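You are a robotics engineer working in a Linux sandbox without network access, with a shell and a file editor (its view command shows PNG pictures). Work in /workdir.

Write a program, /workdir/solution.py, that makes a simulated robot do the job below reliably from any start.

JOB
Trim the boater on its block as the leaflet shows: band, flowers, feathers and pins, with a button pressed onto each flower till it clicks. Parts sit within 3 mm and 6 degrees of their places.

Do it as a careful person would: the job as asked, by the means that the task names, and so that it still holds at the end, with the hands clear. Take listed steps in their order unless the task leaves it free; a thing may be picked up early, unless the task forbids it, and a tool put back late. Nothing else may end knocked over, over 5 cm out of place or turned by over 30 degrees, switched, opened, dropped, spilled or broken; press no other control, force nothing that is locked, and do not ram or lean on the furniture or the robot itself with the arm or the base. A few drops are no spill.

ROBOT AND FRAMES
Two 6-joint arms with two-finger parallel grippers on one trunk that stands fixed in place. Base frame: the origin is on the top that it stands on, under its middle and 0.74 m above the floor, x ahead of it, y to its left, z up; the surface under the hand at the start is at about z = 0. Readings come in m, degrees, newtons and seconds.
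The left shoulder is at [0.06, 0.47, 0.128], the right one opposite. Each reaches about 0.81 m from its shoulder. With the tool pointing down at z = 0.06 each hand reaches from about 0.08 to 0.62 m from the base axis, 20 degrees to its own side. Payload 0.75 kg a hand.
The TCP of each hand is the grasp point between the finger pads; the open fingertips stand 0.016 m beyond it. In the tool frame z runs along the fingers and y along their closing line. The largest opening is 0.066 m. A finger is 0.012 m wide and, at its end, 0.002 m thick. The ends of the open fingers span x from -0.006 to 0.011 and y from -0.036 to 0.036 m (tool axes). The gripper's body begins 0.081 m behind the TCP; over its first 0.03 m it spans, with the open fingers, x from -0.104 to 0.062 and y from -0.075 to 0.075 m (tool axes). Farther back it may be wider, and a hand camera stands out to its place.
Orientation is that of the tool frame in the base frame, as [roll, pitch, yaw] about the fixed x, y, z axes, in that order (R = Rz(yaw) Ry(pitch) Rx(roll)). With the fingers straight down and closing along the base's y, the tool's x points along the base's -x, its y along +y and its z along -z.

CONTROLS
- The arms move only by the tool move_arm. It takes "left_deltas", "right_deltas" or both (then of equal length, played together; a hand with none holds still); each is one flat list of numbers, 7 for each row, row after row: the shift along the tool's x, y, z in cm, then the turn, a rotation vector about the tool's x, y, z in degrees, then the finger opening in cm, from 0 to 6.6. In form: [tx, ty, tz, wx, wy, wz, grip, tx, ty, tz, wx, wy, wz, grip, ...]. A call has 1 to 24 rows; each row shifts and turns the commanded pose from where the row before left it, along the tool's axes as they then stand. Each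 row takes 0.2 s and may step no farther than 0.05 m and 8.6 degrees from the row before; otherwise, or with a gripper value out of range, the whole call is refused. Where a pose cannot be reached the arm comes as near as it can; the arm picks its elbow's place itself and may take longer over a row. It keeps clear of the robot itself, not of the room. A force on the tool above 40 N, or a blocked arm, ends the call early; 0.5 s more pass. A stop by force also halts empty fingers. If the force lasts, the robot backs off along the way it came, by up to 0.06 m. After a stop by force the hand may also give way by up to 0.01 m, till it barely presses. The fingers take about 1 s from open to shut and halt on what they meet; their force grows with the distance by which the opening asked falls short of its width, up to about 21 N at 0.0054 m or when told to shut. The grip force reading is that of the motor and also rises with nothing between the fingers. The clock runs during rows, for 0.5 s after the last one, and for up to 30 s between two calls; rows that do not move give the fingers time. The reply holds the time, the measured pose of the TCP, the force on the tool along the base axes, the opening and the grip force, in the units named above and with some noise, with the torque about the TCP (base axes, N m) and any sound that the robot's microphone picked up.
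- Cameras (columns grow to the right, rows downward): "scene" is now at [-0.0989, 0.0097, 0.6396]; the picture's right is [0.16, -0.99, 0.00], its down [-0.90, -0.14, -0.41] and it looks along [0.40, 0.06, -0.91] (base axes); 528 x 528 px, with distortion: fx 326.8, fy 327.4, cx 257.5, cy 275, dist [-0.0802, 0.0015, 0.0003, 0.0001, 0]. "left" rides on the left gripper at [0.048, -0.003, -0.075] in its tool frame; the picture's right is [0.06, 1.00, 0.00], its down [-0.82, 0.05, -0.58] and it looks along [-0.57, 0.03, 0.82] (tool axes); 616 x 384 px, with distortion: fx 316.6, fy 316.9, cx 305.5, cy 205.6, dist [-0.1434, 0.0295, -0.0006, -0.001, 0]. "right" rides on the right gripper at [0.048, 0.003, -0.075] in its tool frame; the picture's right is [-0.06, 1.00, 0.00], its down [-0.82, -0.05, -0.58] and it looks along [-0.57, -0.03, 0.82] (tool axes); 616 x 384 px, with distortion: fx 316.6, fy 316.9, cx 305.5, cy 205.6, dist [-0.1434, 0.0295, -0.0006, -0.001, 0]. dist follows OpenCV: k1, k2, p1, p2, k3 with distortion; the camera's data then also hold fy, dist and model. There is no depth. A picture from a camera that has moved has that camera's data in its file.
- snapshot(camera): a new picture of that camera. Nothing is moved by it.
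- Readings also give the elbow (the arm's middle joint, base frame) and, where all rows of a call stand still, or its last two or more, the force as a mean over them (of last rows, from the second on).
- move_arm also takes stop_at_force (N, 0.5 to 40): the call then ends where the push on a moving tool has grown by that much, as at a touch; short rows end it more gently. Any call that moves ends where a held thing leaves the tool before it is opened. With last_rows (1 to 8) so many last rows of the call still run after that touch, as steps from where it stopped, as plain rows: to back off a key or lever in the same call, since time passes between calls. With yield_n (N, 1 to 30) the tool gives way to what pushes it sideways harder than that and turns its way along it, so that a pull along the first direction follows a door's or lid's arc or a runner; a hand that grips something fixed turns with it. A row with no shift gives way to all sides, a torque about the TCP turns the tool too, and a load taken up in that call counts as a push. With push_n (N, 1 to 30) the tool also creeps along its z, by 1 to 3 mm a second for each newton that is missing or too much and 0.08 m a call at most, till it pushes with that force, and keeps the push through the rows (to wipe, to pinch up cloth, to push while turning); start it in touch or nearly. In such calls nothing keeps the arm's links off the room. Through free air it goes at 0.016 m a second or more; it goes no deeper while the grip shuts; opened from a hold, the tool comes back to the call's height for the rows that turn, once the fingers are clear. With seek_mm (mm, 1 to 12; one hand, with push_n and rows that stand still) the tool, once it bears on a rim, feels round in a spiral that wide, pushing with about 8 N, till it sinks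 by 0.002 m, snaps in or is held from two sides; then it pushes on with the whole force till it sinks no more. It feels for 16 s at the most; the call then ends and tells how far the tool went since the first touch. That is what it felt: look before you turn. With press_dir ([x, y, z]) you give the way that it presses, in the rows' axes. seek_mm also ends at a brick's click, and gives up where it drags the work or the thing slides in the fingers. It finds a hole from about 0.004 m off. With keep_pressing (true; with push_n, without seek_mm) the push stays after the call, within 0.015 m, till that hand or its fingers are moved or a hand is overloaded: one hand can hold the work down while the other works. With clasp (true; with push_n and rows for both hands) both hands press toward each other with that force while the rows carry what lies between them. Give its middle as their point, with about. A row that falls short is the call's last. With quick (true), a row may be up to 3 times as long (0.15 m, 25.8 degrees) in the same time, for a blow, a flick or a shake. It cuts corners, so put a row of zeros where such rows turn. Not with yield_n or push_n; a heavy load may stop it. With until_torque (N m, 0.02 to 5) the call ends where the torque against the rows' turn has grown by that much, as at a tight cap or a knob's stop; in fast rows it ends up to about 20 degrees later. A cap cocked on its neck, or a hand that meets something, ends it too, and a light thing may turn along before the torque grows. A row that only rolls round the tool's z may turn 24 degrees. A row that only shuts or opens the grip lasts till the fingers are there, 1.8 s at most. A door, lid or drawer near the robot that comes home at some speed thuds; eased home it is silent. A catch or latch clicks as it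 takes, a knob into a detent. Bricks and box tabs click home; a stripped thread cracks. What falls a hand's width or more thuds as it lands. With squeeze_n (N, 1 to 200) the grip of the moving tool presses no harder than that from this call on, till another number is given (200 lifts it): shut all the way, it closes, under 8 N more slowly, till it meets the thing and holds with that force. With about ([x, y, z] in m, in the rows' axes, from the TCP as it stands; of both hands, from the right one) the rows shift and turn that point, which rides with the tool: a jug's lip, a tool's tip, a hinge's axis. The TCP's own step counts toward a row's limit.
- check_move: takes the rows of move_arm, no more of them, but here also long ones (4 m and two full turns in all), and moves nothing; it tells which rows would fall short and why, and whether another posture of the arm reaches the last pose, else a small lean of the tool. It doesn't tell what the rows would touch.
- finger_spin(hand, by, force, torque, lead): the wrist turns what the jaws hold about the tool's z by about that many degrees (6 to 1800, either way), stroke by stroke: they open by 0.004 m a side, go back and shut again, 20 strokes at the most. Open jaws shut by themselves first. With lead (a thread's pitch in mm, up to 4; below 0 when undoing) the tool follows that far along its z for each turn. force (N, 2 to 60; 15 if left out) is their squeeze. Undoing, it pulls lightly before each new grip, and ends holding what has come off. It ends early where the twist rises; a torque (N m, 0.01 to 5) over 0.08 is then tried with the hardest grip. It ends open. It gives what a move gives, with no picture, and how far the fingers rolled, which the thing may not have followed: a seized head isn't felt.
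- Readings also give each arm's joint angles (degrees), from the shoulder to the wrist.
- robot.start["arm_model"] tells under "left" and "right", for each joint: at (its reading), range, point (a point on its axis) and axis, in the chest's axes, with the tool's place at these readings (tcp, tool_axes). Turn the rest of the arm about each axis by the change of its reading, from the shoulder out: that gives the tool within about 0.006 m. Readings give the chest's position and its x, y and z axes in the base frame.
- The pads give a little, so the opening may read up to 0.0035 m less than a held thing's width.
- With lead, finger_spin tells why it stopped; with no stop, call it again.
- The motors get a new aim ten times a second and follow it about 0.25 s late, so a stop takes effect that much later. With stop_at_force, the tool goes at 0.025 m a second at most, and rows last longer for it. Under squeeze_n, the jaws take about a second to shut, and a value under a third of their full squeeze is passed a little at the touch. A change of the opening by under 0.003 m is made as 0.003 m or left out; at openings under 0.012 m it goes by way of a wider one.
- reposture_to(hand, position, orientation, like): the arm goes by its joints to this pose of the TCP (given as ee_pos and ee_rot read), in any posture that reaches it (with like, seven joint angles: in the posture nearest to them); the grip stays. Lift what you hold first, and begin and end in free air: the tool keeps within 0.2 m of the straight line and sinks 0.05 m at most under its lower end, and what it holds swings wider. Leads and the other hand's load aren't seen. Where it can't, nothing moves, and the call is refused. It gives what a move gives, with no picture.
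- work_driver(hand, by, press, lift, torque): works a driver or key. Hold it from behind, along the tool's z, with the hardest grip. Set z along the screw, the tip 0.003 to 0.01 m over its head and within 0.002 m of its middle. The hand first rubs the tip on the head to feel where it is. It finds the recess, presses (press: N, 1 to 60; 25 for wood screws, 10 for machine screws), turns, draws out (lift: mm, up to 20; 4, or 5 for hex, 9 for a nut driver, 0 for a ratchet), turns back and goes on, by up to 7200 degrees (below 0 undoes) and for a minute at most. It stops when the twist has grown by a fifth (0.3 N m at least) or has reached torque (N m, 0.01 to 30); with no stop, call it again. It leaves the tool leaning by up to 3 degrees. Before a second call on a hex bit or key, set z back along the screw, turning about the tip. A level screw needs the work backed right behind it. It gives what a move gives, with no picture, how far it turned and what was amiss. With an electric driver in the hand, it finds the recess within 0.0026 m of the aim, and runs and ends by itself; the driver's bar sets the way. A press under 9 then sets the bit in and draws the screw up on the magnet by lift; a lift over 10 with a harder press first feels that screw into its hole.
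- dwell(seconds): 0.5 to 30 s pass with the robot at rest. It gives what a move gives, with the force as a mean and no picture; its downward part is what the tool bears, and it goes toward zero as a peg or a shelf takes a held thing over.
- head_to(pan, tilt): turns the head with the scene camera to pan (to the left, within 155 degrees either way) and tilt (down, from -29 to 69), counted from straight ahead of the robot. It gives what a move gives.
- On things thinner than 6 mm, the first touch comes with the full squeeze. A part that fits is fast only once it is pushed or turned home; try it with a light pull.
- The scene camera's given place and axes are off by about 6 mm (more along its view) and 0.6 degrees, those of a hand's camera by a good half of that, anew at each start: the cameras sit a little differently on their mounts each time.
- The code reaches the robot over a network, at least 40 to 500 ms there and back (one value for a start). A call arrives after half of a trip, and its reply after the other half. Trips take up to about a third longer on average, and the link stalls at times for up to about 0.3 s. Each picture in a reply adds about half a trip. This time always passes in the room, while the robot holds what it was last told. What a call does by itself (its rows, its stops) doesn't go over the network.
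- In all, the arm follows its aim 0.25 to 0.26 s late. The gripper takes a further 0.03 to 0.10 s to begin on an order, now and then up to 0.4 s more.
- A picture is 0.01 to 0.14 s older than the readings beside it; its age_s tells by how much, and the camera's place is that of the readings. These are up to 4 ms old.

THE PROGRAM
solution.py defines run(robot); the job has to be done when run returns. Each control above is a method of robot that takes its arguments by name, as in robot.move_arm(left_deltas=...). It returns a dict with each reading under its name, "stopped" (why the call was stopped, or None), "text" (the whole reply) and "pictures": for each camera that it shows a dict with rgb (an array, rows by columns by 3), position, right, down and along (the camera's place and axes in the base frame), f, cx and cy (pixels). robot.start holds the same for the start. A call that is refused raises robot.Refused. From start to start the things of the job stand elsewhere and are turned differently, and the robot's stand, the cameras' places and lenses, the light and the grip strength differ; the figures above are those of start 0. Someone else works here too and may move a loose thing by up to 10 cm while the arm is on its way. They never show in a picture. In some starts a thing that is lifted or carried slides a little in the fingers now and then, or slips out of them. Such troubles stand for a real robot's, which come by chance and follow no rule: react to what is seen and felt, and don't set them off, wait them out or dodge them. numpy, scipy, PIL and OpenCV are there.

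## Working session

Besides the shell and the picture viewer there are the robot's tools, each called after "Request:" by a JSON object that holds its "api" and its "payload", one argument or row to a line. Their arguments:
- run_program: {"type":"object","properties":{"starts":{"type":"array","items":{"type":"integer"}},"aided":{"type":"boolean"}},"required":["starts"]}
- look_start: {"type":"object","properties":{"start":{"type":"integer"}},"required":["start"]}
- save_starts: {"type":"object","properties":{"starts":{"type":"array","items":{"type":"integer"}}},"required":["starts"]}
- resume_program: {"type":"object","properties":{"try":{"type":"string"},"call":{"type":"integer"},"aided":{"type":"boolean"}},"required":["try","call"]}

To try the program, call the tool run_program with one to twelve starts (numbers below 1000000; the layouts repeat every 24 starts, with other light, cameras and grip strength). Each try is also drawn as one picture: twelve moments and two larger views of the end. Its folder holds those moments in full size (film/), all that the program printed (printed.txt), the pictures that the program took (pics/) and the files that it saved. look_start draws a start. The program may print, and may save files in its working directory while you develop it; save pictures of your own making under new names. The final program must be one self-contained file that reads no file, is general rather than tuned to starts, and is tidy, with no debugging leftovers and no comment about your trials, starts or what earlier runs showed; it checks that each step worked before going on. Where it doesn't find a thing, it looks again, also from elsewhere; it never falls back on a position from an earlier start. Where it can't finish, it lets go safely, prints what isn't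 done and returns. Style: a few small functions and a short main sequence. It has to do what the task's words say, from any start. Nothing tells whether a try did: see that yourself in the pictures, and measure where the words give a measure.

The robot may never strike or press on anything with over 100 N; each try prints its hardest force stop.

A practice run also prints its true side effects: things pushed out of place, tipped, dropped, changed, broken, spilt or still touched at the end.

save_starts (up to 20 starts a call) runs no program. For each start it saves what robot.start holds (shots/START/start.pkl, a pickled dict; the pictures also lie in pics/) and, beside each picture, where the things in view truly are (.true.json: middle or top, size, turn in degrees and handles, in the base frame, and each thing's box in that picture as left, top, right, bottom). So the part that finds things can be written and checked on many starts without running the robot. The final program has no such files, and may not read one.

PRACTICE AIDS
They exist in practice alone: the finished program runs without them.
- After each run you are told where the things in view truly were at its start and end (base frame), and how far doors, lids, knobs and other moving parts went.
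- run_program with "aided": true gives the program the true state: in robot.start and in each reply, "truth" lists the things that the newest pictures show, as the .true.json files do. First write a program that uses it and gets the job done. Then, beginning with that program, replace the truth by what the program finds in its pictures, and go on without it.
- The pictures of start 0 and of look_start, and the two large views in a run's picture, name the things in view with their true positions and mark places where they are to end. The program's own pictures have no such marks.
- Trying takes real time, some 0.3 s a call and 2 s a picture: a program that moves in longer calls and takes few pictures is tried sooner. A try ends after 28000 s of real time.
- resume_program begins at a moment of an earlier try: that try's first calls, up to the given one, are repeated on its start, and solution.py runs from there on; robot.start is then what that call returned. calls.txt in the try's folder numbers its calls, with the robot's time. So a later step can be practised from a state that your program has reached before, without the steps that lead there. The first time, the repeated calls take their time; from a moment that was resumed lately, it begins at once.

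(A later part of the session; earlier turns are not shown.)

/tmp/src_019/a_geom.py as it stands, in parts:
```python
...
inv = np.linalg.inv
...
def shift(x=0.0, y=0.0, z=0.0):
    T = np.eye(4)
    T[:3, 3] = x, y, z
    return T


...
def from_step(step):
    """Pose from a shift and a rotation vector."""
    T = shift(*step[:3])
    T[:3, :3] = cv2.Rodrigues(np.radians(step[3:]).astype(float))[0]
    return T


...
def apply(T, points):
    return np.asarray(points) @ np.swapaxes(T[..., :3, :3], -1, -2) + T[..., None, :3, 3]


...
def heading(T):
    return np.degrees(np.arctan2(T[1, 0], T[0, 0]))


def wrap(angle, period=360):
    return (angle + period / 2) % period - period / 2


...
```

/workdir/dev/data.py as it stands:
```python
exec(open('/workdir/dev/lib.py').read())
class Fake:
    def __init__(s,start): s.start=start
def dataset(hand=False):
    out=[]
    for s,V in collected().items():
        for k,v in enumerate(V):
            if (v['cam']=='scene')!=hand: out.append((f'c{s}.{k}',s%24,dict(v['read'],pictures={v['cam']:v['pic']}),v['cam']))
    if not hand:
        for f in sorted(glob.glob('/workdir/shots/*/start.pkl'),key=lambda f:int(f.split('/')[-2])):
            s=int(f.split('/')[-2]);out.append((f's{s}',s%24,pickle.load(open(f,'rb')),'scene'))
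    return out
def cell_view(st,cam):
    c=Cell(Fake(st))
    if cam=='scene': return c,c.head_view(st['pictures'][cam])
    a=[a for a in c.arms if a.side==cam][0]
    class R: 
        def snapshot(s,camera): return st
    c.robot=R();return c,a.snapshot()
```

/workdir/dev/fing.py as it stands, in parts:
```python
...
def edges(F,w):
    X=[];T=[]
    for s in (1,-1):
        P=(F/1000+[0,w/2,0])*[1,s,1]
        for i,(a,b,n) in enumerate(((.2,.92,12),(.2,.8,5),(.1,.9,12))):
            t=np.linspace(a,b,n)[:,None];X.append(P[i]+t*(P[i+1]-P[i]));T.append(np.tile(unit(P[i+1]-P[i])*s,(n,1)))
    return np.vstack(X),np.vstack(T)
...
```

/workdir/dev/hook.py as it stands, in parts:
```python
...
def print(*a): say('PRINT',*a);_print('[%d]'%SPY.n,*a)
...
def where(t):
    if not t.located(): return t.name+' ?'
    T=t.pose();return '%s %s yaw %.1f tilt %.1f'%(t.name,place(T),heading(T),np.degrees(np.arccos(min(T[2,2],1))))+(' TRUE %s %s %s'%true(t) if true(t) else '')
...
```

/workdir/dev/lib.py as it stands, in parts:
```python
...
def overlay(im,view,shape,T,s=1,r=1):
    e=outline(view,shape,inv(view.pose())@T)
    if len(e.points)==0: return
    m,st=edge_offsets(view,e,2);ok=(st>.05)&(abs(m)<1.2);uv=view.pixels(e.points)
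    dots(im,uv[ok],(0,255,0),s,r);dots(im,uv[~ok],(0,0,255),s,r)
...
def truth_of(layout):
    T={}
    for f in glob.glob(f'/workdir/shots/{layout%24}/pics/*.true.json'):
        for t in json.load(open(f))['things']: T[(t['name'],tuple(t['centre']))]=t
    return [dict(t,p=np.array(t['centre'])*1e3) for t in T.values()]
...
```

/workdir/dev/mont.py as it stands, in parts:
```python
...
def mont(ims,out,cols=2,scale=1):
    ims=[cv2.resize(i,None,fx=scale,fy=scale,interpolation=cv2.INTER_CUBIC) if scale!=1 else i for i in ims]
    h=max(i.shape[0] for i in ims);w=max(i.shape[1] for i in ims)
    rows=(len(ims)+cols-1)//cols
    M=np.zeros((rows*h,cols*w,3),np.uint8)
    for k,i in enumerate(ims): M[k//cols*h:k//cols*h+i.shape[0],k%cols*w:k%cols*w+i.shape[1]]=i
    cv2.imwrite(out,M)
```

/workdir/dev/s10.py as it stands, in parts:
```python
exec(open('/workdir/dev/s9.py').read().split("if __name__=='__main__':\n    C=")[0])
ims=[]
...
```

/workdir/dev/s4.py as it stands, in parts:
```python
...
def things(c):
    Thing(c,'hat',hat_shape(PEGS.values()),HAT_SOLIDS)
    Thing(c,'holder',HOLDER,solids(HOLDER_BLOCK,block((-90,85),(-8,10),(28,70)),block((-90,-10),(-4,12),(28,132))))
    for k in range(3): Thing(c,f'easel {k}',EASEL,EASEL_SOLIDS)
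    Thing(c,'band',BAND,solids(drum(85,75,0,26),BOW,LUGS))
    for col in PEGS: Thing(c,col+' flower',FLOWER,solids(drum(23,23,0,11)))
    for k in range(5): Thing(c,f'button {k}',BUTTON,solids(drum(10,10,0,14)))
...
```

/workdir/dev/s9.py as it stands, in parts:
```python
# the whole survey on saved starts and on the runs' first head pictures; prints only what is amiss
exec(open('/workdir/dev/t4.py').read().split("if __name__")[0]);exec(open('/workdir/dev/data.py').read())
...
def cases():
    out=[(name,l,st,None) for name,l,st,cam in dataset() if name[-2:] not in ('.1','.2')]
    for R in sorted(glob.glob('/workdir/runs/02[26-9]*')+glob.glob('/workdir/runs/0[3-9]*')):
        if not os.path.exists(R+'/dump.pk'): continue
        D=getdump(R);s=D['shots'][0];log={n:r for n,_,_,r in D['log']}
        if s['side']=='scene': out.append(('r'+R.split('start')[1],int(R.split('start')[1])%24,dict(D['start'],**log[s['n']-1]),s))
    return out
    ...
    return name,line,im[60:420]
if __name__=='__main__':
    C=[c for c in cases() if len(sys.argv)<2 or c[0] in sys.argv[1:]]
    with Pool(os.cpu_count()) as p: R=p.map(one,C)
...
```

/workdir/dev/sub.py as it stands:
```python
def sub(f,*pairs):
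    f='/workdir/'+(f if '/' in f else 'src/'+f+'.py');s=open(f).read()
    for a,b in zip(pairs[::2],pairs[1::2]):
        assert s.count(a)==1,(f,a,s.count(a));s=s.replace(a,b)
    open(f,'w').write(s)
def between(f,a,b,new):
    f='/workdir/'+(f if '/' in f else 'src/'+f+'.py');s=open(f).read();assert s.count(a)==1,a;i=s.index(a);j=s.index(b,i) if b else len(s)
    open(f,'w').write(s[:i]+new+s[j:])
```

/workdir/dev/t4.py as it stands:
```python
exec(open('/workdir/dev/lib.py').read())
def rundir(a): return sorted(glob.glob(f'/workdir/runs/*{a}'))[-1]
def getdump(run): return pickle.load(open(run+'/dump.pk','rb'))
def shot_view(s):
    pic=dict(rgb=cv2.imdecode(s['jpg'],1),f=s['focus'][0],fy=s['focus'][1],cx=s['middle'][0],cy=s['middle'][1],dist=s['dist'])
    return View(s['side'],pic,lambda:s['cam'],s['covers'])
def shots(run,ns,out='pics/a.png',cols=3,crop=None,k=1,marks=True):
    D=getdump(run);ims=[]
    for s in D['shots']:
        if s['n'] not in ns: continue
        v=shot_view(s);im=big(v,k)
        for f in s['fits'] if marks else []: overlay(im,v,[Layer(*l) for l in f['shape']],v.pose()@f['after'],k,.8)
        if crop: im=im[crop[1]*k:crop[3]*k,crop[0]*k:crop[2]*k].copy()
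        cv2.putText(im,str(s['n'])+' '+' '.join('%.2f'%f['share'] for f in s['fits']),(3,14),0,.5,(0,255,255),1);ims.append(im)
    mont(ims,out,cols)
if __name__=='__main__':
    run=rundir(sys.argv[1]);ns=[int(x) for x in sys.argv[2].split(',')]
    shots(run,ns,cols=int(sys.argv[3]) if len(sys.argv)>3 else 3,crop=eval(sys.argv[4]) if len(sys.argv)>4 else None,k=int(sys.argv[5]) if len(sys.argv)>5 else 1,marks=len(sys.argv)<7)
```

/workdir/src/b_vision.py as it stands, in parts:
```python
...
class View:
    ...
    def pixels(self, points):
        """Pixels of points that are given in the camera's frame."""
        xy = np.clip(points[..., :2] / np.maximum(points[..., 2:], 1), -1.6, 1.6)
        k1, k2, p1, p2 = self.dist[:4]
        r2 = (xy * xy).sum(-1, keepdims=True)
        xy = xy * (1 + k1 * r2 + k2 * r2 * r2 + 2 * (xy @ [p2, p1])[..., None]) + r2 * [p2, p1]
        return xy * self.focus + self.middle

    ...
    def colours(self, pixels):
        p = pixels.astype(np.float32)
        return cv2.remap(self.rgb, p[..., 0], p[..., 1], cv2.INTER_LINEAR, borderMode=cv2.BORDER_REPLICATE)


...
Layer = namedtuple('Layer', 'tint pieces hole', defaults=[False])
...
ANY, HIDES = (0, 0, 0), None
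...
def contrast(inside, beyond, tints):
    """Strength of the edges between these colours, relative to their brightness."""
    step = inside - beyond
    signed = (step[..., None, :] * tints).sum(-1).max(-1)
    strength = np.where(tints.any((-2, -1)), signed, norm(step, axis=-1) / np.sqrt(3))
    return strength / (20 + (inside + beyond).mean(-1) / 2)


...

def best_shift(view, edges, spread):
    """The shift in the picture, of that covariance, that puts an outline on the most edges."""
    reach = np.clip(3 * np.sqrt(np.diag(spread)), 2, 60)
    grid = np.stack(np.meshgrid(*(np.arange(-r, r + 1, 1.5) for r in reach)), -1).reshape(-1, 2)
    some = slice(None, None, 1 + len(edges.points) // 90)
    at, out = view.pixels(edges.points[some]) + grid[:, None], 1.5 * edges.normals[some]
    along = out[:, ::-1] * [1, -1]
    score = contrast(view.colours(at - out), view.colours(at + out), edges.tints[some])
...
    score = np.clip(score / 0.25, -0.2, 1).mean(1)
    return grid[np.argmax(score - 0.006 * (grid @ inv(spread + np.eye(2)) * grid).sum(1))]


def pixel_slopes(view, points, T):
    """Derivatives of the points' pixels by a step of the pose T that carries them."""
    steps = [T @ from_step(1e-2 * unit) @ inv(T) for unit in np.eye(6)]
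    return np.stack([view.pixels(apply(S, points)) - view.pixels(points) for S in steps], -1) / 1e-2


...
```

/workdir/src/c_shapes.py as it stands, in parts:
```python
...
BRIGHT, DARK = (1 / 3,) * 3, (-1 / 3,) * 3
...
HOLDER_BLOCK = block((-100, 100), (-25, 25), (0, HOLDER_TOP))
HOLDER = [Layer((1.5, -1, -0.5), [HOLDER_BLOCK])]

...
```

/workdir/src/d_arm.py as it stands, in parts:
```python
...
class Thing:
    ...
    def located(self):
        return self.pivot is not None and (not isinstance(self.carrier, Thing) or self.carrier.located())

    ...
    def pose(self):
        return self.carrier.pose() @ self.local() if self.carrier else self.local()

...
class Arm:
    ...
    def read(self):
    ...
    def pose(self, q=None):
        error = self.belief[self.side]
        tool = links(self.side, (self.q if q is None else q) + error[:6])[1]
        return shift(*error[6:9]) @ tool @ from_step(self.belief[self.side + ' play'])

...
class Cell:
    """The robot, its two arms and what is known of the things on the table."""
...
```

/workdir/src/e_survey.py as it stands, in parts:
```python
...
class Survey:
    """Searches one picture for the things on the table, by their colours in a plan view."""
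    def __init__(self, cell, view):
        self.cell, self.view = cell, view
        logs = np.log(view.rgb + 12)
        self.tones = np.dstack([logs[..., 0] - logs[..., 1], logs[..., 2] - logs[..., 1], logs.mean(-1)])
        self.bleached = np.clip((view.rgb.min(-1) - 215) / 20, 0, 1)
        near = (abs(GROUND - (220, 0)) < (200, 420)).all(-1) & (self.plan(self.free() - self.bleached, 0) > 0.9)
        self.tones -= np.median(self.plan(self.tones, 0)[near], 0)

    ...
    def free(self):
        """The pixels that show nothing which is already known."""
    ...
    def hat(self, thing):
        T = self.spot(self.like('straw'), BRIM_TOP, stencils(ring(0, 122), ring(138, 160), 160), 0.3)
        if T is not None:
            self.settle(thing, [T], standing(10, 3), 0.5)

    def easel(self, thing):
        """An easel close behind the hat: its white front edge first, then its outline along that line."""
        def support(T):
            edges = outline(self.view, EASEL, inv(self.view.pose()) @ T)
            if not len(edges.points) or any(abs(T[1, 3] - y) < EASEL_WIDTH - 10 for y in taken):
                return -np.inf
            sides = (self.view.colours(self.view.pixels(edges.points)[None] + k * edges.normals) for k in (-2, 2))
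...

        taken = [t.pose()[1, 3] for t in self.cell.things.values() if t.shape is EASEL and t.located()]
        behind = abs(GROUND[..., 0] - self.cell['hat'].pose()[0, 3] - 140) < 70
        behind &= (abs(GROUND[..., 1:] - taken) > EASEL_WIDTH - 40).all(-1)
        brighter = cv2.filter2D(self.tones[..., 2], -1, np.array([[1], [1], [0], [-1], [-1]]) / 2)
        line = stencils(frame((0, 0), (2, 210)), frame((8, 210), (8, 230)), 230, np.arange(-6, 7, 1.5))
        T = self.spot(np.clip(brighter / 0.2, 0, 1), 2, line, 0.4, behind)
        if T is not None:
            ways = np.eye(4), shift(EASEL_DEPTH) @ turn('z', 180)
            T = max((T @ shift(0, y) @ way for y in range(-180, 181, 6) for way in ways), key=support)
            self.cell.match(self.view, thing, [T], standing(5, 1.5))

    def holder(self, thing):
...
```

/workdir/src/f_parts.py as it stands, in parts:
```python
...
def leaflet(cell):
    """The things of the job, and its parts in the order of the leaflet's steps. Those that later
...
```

View /workdir/pics/a.png

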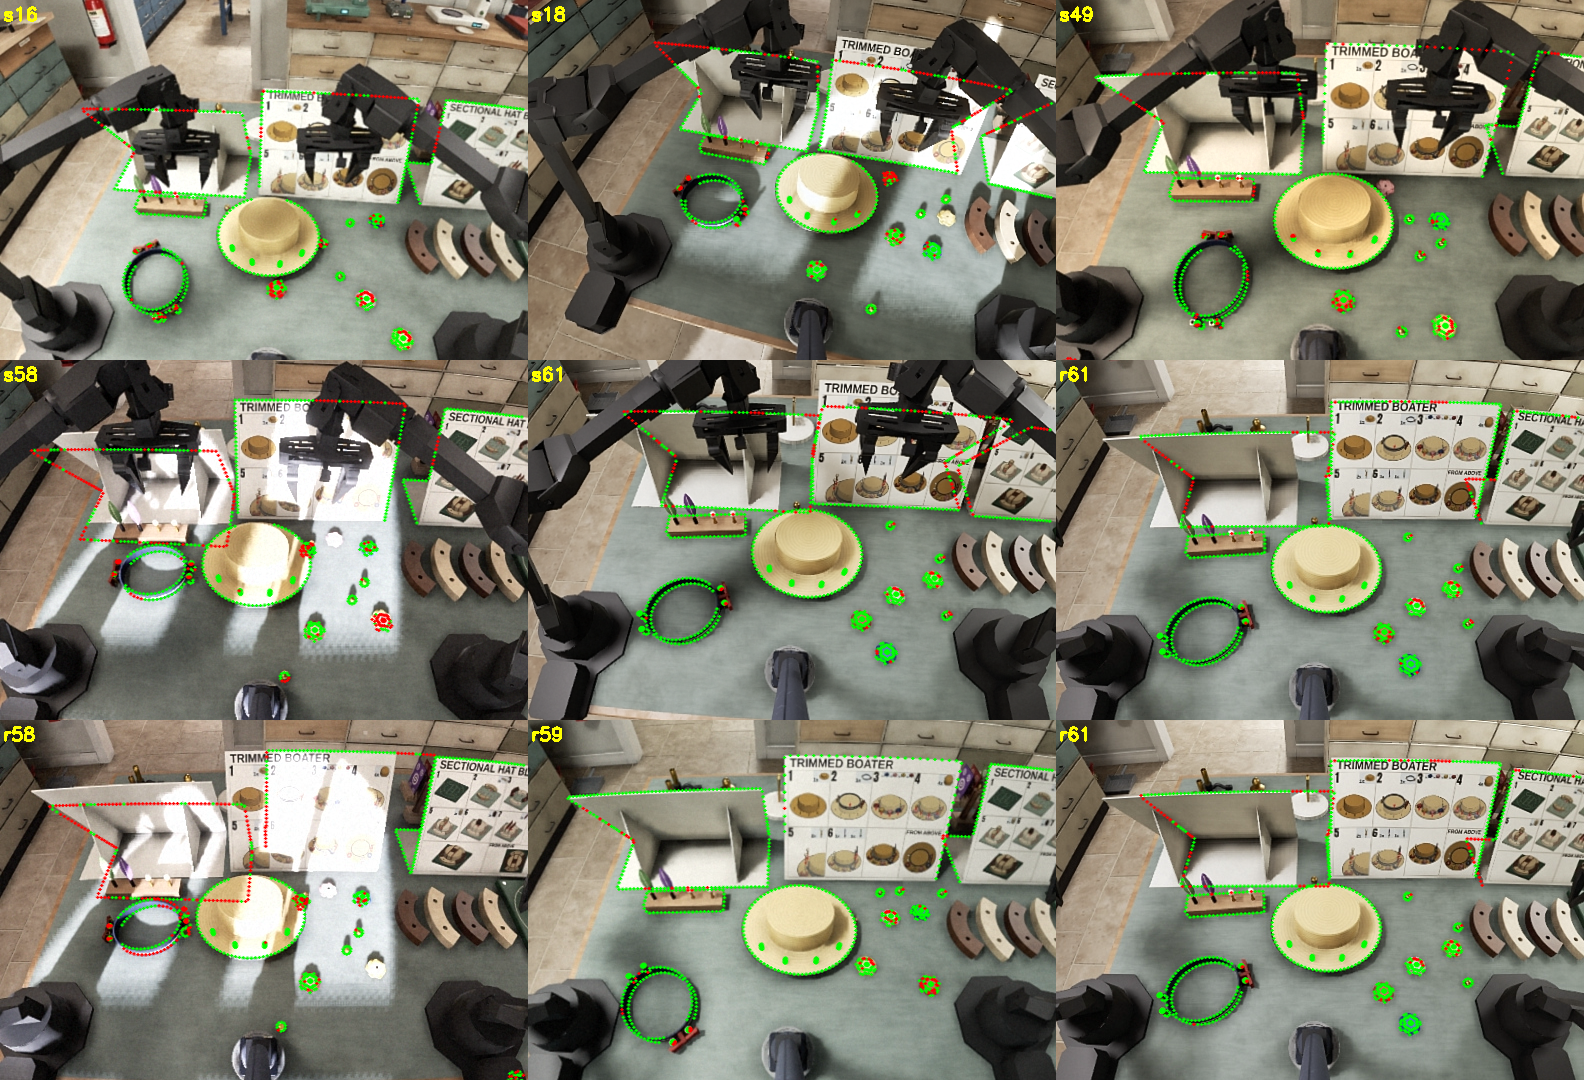

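```bash
cd /workdir && cat > dev/s11.py <<'P'
# easels only: errors against their usual places relative to the hat
exec(open('/workdir/dev/s9.py').read().split("if __name__=='__main__':\n    C=")[0])
def one(case):
    name,l,st,s=case
    if s: c=Cell(Fake(st));v=shot_view(s);v.camera=None;v.pose=lambda:s['cam']@from_step(c.belief['scene'])
    else: c,v=cell_view(st,'scene')
    leaflet(c);S=Survey(c,v);S.hat(c['hat']);S.holder(c['holder']);E=[c[f'easel {k}'] for k in range(3)];im=big(v,1).copy();out=[]
    for e in E: S.easel(e)
    for e in E:
        if e.located():
            d=inv(c['hat'].pose())@e.pose()@shift(96);out.append((d[1,3],d[0,3],heading(d)));overlay(im,v,e.shape,e.pose())
    out.sort();tr=truth_of(l);m=[t['p']-[x for x in tr if 'boater' in x['name']][0]['p'] for t in tr if 'leaflet' in t['name'] and t['yaw']<0]
    want=[(-670,246,0),(m[0][1],m[0][0],0) if m else (-200,250,0),(290,234,180)]
    bad=not c['holder'].located() or len(out)<2 or any(abs(o[0]-w[0])>t or abs(o[1]-w[1])>20 or abs(wrap(o[2]-w[2]))>6 for o,w,t in zip(out[::-1],want[::-1],(20,20 if m else 45,40)))
    cv2.putText(im,name,(3,80),0,.6,(0,255,255),2)
    return name,(str(np.round(out).astype(int).tolist())+str(c['holder'].located())) if bad else '',im[30:330]
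if __name__=='__main__':
    C=[c for c in cases() if len(sys.argv)<2 or c[0] in sys.argv[1:]]
    with Pool(os.cpu_count()) as p: R=p.map(one,C)
    bad=[r for r in R if r[1] or len(sys.argv)>1];print(len(R),'pictures')
    for r in bad: print(r[0],r[1])
    if bad: mont([r[2] for r in bad[:9]],'pics/a.png',3)
P
export OMP_NUM_THREADS=1 OPENBLAS_NUM_THREADS=1; python3 dev/s11.py
python3 - <<'P'
exec(open('dev/sub.py').read())
sub('e_survey','''            sides = (self.view.colours(self.view.pixels(edges.points)[None] + k * edges.normals) for k in (-2, 2))
            return np.clip(contrast(*sides, np.array([BRIGHT])) / 0.2 - 0.3, -0.7, 0.7).sum()
''','''            at, low = self.view.pixels(edges.points)[None], apply(self.view.pose(), edges.points)[:, 2] < 10
            score = edge_scores(self.view, at, edges.normals * 2, np.where(low[:, None, None], BRIGHT, ANY))
            return ((score - 0.3) * cv2.remap(free, at.astype(np.float32), None, cv2.INTER_NEAREST)).sum()
''',"        taken = [t.pose()","        free = self.free()\n        taken = [t.pose()","range(-180, 181, 6)","range(-180, 181, 4)")
between('b_vision','def best_shift','def pixel_slopes','''def edge_scores(view, at, out, tints):
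    """How much, up to 1, these pixels look like edges that run square to `out`."""
    along = out[:, ::-1] * [1, -1]
    score = contrast(view.colours(at - out), view.colours(at + out), tints)
    score -= contrast(view.colours(at - along), view.colours(at + along), np.array([ANY]))
    return np.clip(score / 0.25, -0.2, 1)


def best_shift(view, edges, spread):
    """The shift in the picture, of that covariance, that puts an outline on the most edges."""
    reach = np.clip(3 * np.sqrt(np.diag(spread)), 2, 60)
    grid = np.stack(np.meshgrid(*(np.arange(-r, r + 1, 1.5) for r in reach)), -1).reshape(-1, 2)
    points, normals, tints, _ = (field[::1 + len(field) // 90] for field in edges)
    score = edge_scores(view, view.pixels(points) + grid[:, None], 1.5 * normals, tints).mean(1)
    return grid[np.argmax(score - 0.006 * (grid @ inv(spread + np.eye(2)) * grid).sum(1))]


''')
sub('c_shapes',"HOLDER = [Layer((1.5, -1, -0.5), [HOLDER_BLOCK])]","HOLDER = [Layer(((1.5, -1, -0.5), np.divide(BRIGHT, 2)), [HOLDER_BLOCK])]")
sub('e_survey',"(view.rgb.min(-1) - 215) / 20","(view.rgb.min(-1) - 225) / 15")
P
python3 dev/s11.py
```

```text
57 pictures
s5 [[-662, 251, -180], [-226, 254, 177], [291, 237, 180]]True
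s6 [[-732, 254, 180], [-186, 234, 1], [292, 237, -180]]True
s8 [[-668, 245, -1], [-218, 255, -180], [196, 237, -180]]True
s9 [[-672, 250, 0], [-128, 246, -180], [291, 236, -180]]True
s10 [[-670, 244, 0], [-143, 259, -179], [291, 238, -180]]True
s11 [[-622, 249, 180], [-174, 259, 179], [291, 237, 180]]True
s12 [[-671, 248, 0], [-153, 259, 178], [291, 237, -180]]True
s13 [[-680, 253, 180], [-220, 259, 1], [291, 237, -180]]True
s14 [[-671, 248, 0], [-200, 254, 180], [206, 236, -180]]True
s15 [[-664, 255, -180], [-209, 242, -1], [291, 237, -180]]True
s17 [[-670, 252, 180], [-176, 254, -178], [291, 238, 180]]True
s18 [[-676, 257, -179], [-158, 260, -177], [292, 235, -180]]True
s19 [[-177, 252, -179], [291, 235, -180]]True
s20 [[-635, 184, 5], [-201, 245, 2], [290, 238, 180]]True
s21 [[-180, 256, 176], [292, 236, -180]]True
s51 [[-677, 239, -3], [-222, 263, 178], [290, 240, 180]]True
s53 [[-676, 246, 179], [-227, 254, 177], [291, 239, 180]]True
s54 [[-738, 252, 180], [-188, 240, 3], [292, 238, -180]]True
s56 [[-671, 247, 0], [-234, 253, 179], [192, 237, 179]]True
s57 [[-712, 255, -180], [-149, 235, 4], [290, 235, -180]]True
s58 [[-671, 244, -1], [-151, 253, 1], [290, 171, 177]]False
s59 [[-669, 248, 0], [-174, 261, 179], [292, 236, -180]]True
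s60 [[-671, 246, -1], [-155, 259, 178], [291, 238, -180]]True
s61 [[-683, 254, -179], [-224, 267, -179], [200, 235, 179]]True
s62 [[-671, 247, -1], [-200, 252, -180], [291, 236, -180]]True
s63 [[-671, 251, 180], [-207, 256, 178], [291, 237, -180]]True
s64 [[-167, 250, -179], [291, 236, -180]]True
s65 [[-669, 256, -179], [-182, 255, -179], [292, 236, -180]]True
s66 [[-669, 247, 0], [-158, 256, -178], [291, 237, -180]]True
s67 [[-525, 248, 180], [-49, 244, -178], [399, 237, -179]]True
r61 [[-665, 243, 0], [-220, 254, 4], [201, 235, -180]]True
r58 [[-671, 244, 0], [-251, 253, 0], [215, 171, 177]]False
r61 [[-666, 238, -1], [-221, 255, 3], [198, 236, -180]]True
57 pictures
s0 [[-671, 252, 180], [-170, 251, 178], [291, 237, -180]]True
s1 [[-673, 252, 180], [-182, 230, 0], [292, 238, -180]]True
s2 [[-668, 251, -180], [-214, 257, -178], [291, 236, -180]]True
s3 [[-662, 254, 180], [-217, 252, 0], [292, 238, 180]]True
s4 [[-224, 262, -178], [292, 237, -180]]True
s5 [[-678, 250, 180], [-226, 253, 177], [291, 237, 180]]True
s6 [[-672, 254, -180], [-187, 234, 1], [292, 237, -180]]True
s7 [[-154, 264, -179], [291, 236, -180]]True
s9 [[-670, 253, -180], [-150, 246, -179], [291, 235, -180]]True
s10 [[-669, 249, 180], [-144, 258, -179], [288, 242, 178]]True
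s11 [[-668, 249, 180], [-201, 259, 179], [291, 237, 180]]True
s12 [[-670, 251, 180], [-157, 251, -3], [291, 238, -180]]True
s13 [[-680, 252, -180], [-221, 266, -179], [291, 237, -180]]True
s14 [[-671, 248, 0], [-200, 255, 180], [291, 236, -180]]False
s15 [[-663, 253, -180], [-211, 256, 177], [291, 236, 180]]True
s16 [[-670, 245, -1], [-169, 250, 180], [291, 237, 180]]True
s17 [[-670, 251, 180], [-176, 253, -178], [291, 238, 180]]True
s18 [[-673, 254, -180], [-161, 243, 2], [292, 236, -180]]True
s19 [[-177, 252, -179], [291, 235, -180]]True
s20 [[-632, 180, 6], [-200, 252, -178], [289, 237, 180]]True
s21 [[-183, 254, 176], [291, 235, -180]]True
s22 [[-669, 252, -180], [-159, 264, 180], [291, 236, -180]]True
s23 [[-668, 252, 180], [-159, 254, -178], [291, 235, -180]]True
s48 [[-170, 250, 179], [291, 237, -180]]True
s49 [[-669, 250, 180], [-185, 244, 180], [292, 238, 180]]True
s50 [[-218, 259, -178], [292, 235, -180]]True
s51 [[-673, 243, 179], [-222, 262, 178], [290, 241, 179]]True
s53 [[-675, 246, 179], [-227, 254, 177], [291, 239, 180]]True
s54 [[-668, 250, 180], [-189, 249, -180], [291, 237, 180]]True
s55 [[-154, 263, -179], [290, 238, 180]]True
s56 [[-669, 251, -180], [-184, 247, 0], [289, 238, 179]]True
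s57 [[-668, 253, -180], [-148, 245, -178], [290, 235, -180]]True
s58 [[-669, 247, 0], [-150, 251, 1], [283, 172, 177]]False
s59 [[-670, 253, -180], [-174, 261, 180], [291, 236, -180]]True
s60 [[-670, 252, 179], [-156, 258, 177], [291, 237, -180]]True
s61 [[-679, 250, 180], [-223, 265, -179], [291, 238, 180]]True
s62 [[-548, 252, -180], [-128, 251, -180], [291, 236, -180]]True
s63 [[-676, 250, 179], [-207, 255, 178], [291, 237, -180]]True
s64 [[-167, 250, -179], [291, 236, -180]]True
s65 [[-670, 256, -179], [-185, 255, -178], [292, 236, -180]]True
s66 [[-669, 250, 180], [-158, 255, -178], [291, 236, -180]]True
s67 [[-673, 250, 179], [-178, 249, -179], [291, 237, -180]]True
r58 [[-671, 246, 0], [-150, 253, 1], [294, 171, -3]]False
r61 [[-651, 253, -180], [-221, 255, 3], [291, 236, -180]]True
```

```bash
cd /workdir && wc -l src/*.py && cat src/a_geom.py src/b_vision.py
```

```text
  105 src/a_geom.py
  216 src/b_vision.py
  144 src/c_shapes.py
  327 src/d_arm.py
  166 src/e_survey.py
  104 src/f_parts.py
  134 src/g_plan.py
  377 src/h_work.py
 1573 total
"""Trim a boater as its leaflet shows: band, flowers, press buttons, pins, feathers.

Lengths are in millimetres, angles in degrees, poses are 4 x 4 matrices. The arms' readings
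are some degrees off, so every picture is used to refine one joint estimate of the arms' errors
and of the parts' poses, by laying the parts' known outlines on the edges in the picture.
"""
from collections import namedtuple

import cv2
import numpy as np
from scipy.spatial import ConvexHull
from scipy.spatial.transform import Rotation

norm = np.linalg.norm
inv = np.linalg.inv


# ---------------------------------------------------------------- geometry

def shift(x=0.0, y=0.0, z=0.0):
    T = np.eye(4)
    T[:3, 3] = x, y, z
    return T


def turn(axis, degrees):
    """Rotation about 'x', 'y' or 'z'; an array of angles gives a stack of poses."""
    i, j = {'x': (1, 2), 'y': (2, 0), 'z': (0, 1)}[axis]
    a = np.radians(degrees)
    T = np.tile(np.eye(4), np.shape(a) + (1, 1))
    T[..., i, i] = T[..., j, j] = np.cos(a)
    T[..., j, i], T[..., i, j] = np.sin(a), -np.sin(a)
    return T


def from_step(step):
    """Pose from a shift and a rotation vector."""
    T = shift(*step[:3])
    T[:3, :3] = cv2.Rodrigues(np.radians(step[3:]).astype(float))[0]
    return T


def to_step(T):
    return np.r_[T[:3, 3], Rotation.from_matrix(T[:3, :3]).as_rotvec(degrees=True)]


def apply(T, points):
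    return np.asarray(points) @ np.swapaxes(T[..., :3, :3], -1, -2) + T[..., None, :3, 3]


def place(T):
    return T[..., :3, 3]


def heading(T):
    return np.degrees(np.arctan2(T[1, 0], T[0, 0]))


def wrap(angle, period=360):
    return (angle + period / 2) % period - period / 2


def hand_pose(point, yaw, tilt=0.0, roll=0.0):
    """Fingers down, then swung by tilt toward yaw; at roll 0 the camera trails behind them."""
    return shift(*point) @ turn('z', yaw) @ turn('y', 180 - tilt) @ turn('z', roll)


# ---------------------------------------------------------------- kinematics

SIDE = {'left': 1, 'right': -1}
JOINT_RANGE = np.array([[-170, 170], [-100, 66], [18, 172], [-170, 170], [12, 122], [-170, 170]])
UPPER_ARM, FOREARM, HAND = np.hypot(59.5, 300), 300.0, 200.0


def shoulder(side):
    return shift(60, 470 * SIDE[side], 128)


def links(side, q):
    """Poses of elbow and tool for one set of joint angles or a stack of them."""
    q = np.asarray(q).T
    elbow = (shoulder(side) @ turn('z', q[0]) @ turn('y', q[1]) @ shift(59.5, 0, 300)
             @ turn('y', q[2] - 90))
    wrist = elbow @ shift(FOREARM) @ turn('x', q[3]) @ turn('y', q[4]) @ turn('x', q[5])
    return elbow, wrist @ shift(HAND) @ turn('y', 90)


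def joints(side, T):
    """Joint angles for one tool pose or a stack; out of reach they are those of the stretched arm."""
    w = place(T) - HAND * T[..., :3, 2] - place(shoulder(side))
    d, a, b = norm(w, axis=-1), UPPER_ARM, FOREARM
    at_shoulder, at_elbow = np.degrees(np.arccos(np.clip(
        [(a * a + d * d - b * b) / (2 * a * d), (a * a + b * b - d * d) / (2 * a * b)], -1, 1)))
    waist = np.degrees(np.arctan2(w[..., 1], w[..., 0]))
    lift = 78.78 - np.degrees(np.arcsin(w[..., 2] / d)) - at_shoulder
    bend = 191.22 - at_elbow
    M = np.moveaxis(turn('y', 90 - lift - bend) @ turn('z', -waist) @ T @ turn('y', -90), (-2, -1), (0, 1))
    wrist = np.arctan2([M[1, 0], np.hypot(M[1, 0], M[2, 0]), M[0, 1]], [-M[2, 0], M[0, 0], M[0, 2]])
    return np.stack([waist, lift, bend, *np.degrees(wrist)], -1)


def joint_margin(q):
    return np.minimum(q - JOINT_RANGE[:, 0], JOINT_RANGE[:, 1] - q).min(-1)


# ---------------------------------------------------------------- estimation

class Belief:
    """A joint Gaussian over named blocks of small corrections."""

    def __init__(self):
        self.mean, self.cov, self.slots = np.zeros(0), np.zeros((0, 0)), {}

    def __getitem__(self, name):
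        return self.mean[self.slots[name]]

    def fade(self, name, sigma, keep=0.0):
        """Add a block, or let it drift: it keeps that share and tends to a spread of sigma."""
        if name not in self.slots:
            self.slots[name] = np.arange(len(sigma)) + len(self.mean)
            self.mean, self.cov = np.pad(self.mean, (0, len(sigma))), np.pad(self.cov, (0, len(sigma)))
        k = self.slots[name]
        self.mean[k] *= keep
        self.cov[k] *= keep
        self.cov[:, k] *= keep
        self.cov[k, k] += np.square(sigma) * (1 - keep * keep)

    def loosen(self, name, sigma):
        k = self.slots[name]
        self.cov[k, k] += np.square(sigma)

    def slope(self, pose):
        """pose() and its derivative by every correction, as steps in its own frame."""
        T, J = pose(), np.zeros((6, len(self.mean)))
        back = inv(T)
        for k in range(len(self.mean)):
            self.mean[k] += 1e-3
            D = back @ pose()
            self.mean[k] -= 1e-3
            J[:, k] = np.r_[place(D), np.degrees([D[2, 1], D[0, 2], D[1, 0]])] / 1e-3
        return T, J


class View:
    """A picture, with a function that gives its camera's believed pose."""

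    def __init__(self, camera, picture, pose, covers=()):
        self.camera = camera
        self.rgb, self.pose, self.covers = picture['rgb'].astype(np.float32), pose, covers
        self.focus = np.array([picture['f'], picture.get('fy', picture['f'])])
        self.middle = np.array([picture['cx'], picture['cy']])
        self.dist = np.array(picture.get('dist', np.zeros(5)), float)
        self.size = np.array(self.rgb.shape[1::-1])

    def pixels(self, points):
        """Pixels of points that are given in the camera's frame."""
        xy = np.clip(points[..., :2] / np.maximum(points[..., 2:], 1), -1.6, 1.6)
        k1, k2, p1, p2 = self.dist[:4]
        r2 = (xy * xy).sum(-1, keepdims=True)
        xy = xy * (1 + k1 * r2 + k2 * r2 * r2 + 2 * (xy @ [p2, p1])[..., None]) + r2 * [p2, p1]
        return xy * self.focus + self.middle

    def project(self, points):
        return self.pixels(apply(inv(self.pose()), points))

    def on_plane(self, pixels, height):
        """The points at that height which show at these pixels."""
        xy = (np.reshape(pixels, (-1, 1, 2)) - self.middle) / self.focus
        xy = cv2.undistortPoints(xy, np.eye(3), self.dist)[:, 0]
        T = self.pose()
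        rays = np.c_[xy, np.ones(len(xy))] @ T[:3, :3].T
        return place(T) + rays * (height - T[2, 3]) / np.minimum(rays[:, 2:], -1e-3)

    def colours(self, pixels):
        p = pixels.astype(np.float32)
        return cv2.remap(self.rgb, p[..., 0], p[..., 1], cv2.INTER_LINEAR, borderMode=cv2.BORDER_REPLICATE)


# A shape is a list of layers, the foremost first. A layer is the union of convex pieces (point
# clouds) or, if it is a hole, what they have in common. tint is a colour direction, or either of
# two, in which its inside outshines its outside; or ANY; or HIDES, if it only covers those behind.
Layer = namedtuple('Layer', 'tint pieces hole', defaults=[False])
Outline = namedtuple('Outline', 'points normals tints layers')
ANY, HIDES = (0, 0, 0), None


def silhouette(piece):
    """Corners of a convex piece's silhouette (camera frame) and its sides' outward normals."""
    piece = piece[piece[:, 2] > 10]
    xy = (piece[:, :2] / piece[:, 2:]).astype(np.float32)
    order = cv2.convexHull(xy, returnPoints=False)[:, 0] if len(xy) > 2 else []
    if len(order) < 3:
        return None
    corners = piece[np.r_[order, order[0]]]
    flat = corners[:, :2] / corners[:, 2:]
    sides = np.diff(flat, axis=0)
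    lengths = norm(sides, axis=1) + 1e-12
    return corners, flat, sides[:, ::-1] * [1, -1] / lengths[:, None], lengths


def outside(hull, points):
    """How far points lie outside a silhouette, in focal lengths."""
    _, flat, normals, _ = hull
    return (points[:, :2] / points[:, 2:] @ normals.T - (flat[:-1] * normals).sum(1)).max(1)


def outline(view, shape, T):
    """Points along the edges of a shape that has the pose T in the camera's frame, as far as
    neither the shape itself nor the view's covers hide them."""
    pixel = 1 / view.focus[0]
    front, found = [h for h in map(silhouette, view.covers) if h], []
    for number, layer in enumerate(shape):
        hulls = [h for h in (silhouette(apply(T, p)) for p in layer.pieces) if h]
        for hull in hulls if layer.tint is not HIDES else ():
            corners, _, normals, lengths = hull
            arc = np.r_[0, np.cumsum(lengths)]
            count = int(np.clip(arc[-1] / (4 * pixel), 10, 3000))
            along = np.interp((np.arange(count) + 0.5) / count * arc[-1], arc, np.arange(len(arc)))
            k = along.astype(int)
            points = corners[k] + (along - k)[:, None] * (corners[k + 1] - corners[k])
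            shown = np.flatnonzero((abs(view.pixels(points) - view.size / 2) < view.size / 2 - 4).all(1))
            shown = shown[::1 + len(shown) // 150]
            points, k, seen = points[shown], k[shown], np.full(len(shown), True)
            for other in front:
                seen &= outside(other, points) > 2.5 * pixel
            for other in hulls:
                if other is not hull:
                    seen &= outside(other, points) * (-1 if layer.hole else 1) > 0.5 * pixel
            found.append((points[seen], normals[k][seen], np.broadcast_to(layer.tint, (seen.sum(), 2, 3)),
                          np.full(seen.sum(), number)))
        front += [] if layer.hole else hulls
    return Outline(*map(np.concatenate, zip(*found))) if found else Outline([], [], [], [])


def contrast(inside, beyond, tints):
    """Strength of the edges between these colours, relative to their brightness."""
    step = inside - beyond
    signed = (step[..., None, :] * tints).sum(-1).max(-1)
    strength = np.where(tints.any((-2, -1)), signed, norm(step, axis=-1) / np.sqrt(3))
    return strength / (20 + (inside + beyond).mean(-1) / 2)


def edge_offsets(view, edges, reach):
    """Distance along each normal to the best edge within reach pixels, and its strength."""
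    steps = np.arange(-reach - 1.5, reach + 1.6, 0.5)
    across = view.pixels(edges.points)[:, None] + steps[:, None] * edges.normals[:, None]
    sideways = edges.normals[:, None, ::-1] * [1, -1]
    profile = sum(view.colours(across + k * sideways) for k in (-1, 0, 1)) / 3
    mean = profile.mean(1, keepdims=True)
    half = (profile[:, :-4] - profile[:, 4:]) / 2
    strength, steps = contrast(mean + half, mean - half, edges.tints[:, None]), steps[2:-2]
    before, here, after = strength[:, :-2], strength[:, 1:-1], strength[:, 2:]
    peaks = np.where((here >= before) & (here > after), here, 0)
    best = np.arange(len(peaks)), np.argmax(peaks * np.exp(-(steps[1:-1] / reach) ** 2), 1)
    curve = np.minimum(before - 2 * here + after, -1e-9)[best]
    return steps[1:-1][best[1]] + np.clip(0.25 * (before - after)[best] / curve, -0.5, 0.5), peaks[best]


def edge_scores(view, at, out, tints):
    """How much, up to 1, these pixels look like edges that run square to `out`."""
    along = out[:, ::-1] * [1, -1]
    score = contrast(view.colours(at - out), view.colours(at + out), tints)
    score -= contrast(view.colours(at - along), view.colours(at + along), np.array([ANY]))
    return np.clip(score / 0.25, -0.2, 1)


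def best_shift(view, edges, spread):
    """The shift in the picture, of that covariance, that puts an outline on the most edges."""
    reach = np.clip(3 * np.sqrt(np.diag(spread)), 2, 60)
    grid = np.stack(np.meshgrid(*(np.arange(-r, r + 1, 1.5) for r in reach)), -1).reshape(-1, 2)
    points, normals, tints, _ = (field[::1 + len(field) // 90] for field in edges)
    score = edge_scores(view, view.pixels(points) + grid[:, None], 1.5 * normals, tints).mean(1)
    return grid[np.argmax(score - 0.006 * (grid @ inv(spread + np.eye(2)) * grid).sum(1))]


def pixel_slopes(view, points, T):
    """Derivatives of the points' pixels by a step of the pose T that carries them."""
    steps = [T @ from_step(1e-2 * unit) @ inv(T) for unit in np.eye(6)]
    return np.stack([view.pixels(apply(S, points)) - view.pixels(points) for S in steps], -1) / 1e-2


def fit(belief, view, shape, pose, least=0.5, hidden=None):
    """Lay a shape, believed at pose(), on the picture and return the share of its outline that
    was found. The belief is updated only if that share is at least `least`."""
    def relative():
        return inv(view.pose()) @ pose()

    prior, share = belief.mean.copy(), 0.0
    for stage, reach in enumerate((None, 10, 10, 7, 5, 3.5, 2.5, 2)):
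        T, J = belief.slope(relative) if stage in (0, 3) else (relative(), J)
        edges = outline(view, shape, T)
        if hidden and len(edges.points):
            seen = ~hidden(apply(view.pose(), edges.points), place(view.pose()))
            edges = Outline(*(field[seen] for field in edges))
        if len(edges.points) < 8:
            share = 0.0
            break
        slopes, spread = pixel_slopes(view, edges.points, T), J @ belief.cov @ J.T
        if reach is None:
            A = slopes.mean(0)
            W, miss = np.eye(2), best_shift(view, edges, A @ spread @ A.T)
        else:
            A = (edges.normals[:, :, None] * slopes).sum(1)
            reach = min(reach, 2 + 3 * np.sqrt((A @ spread * A).sum(1).max()))
            miss, strength = edge_offsets(view, edges, np.ceil(2 * reach) / 2)
            weight = np.clip(strength / 0.1 - 0.3, 0, 1) / (1 + (2 * miss / reach) ** 2) ** 2
            share = np.mean((strength > 0.05) & (abs(miss) < 1.2))
            W = np.diag(weight * min(1, 40 / len(miss)) / 0.4 ** 2)
            for number in set(edges.layers):    # blur makes a whole layer look a little fat or thin
                w = W @ (edges.layers == number)
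                W = W - np.outer(w, w) / (w[edges.layers == number].sum() + 1 / 0.3 ** 2)
        gain = belief.cov @ J.T @ inv(np.eye(6) + A.T @ W @ A @ spread) @ A.T @ W
        belief.mean = prior + gain @ (miss + A @ J @ (belief.mean - prior))
    if share < least or not share:
        belief.mean = prior
    else:
        cov = belief.cov - gain @ A @ J @ belief.cov
        belief.cov = (cov + cov.T) / 2
    return share
```

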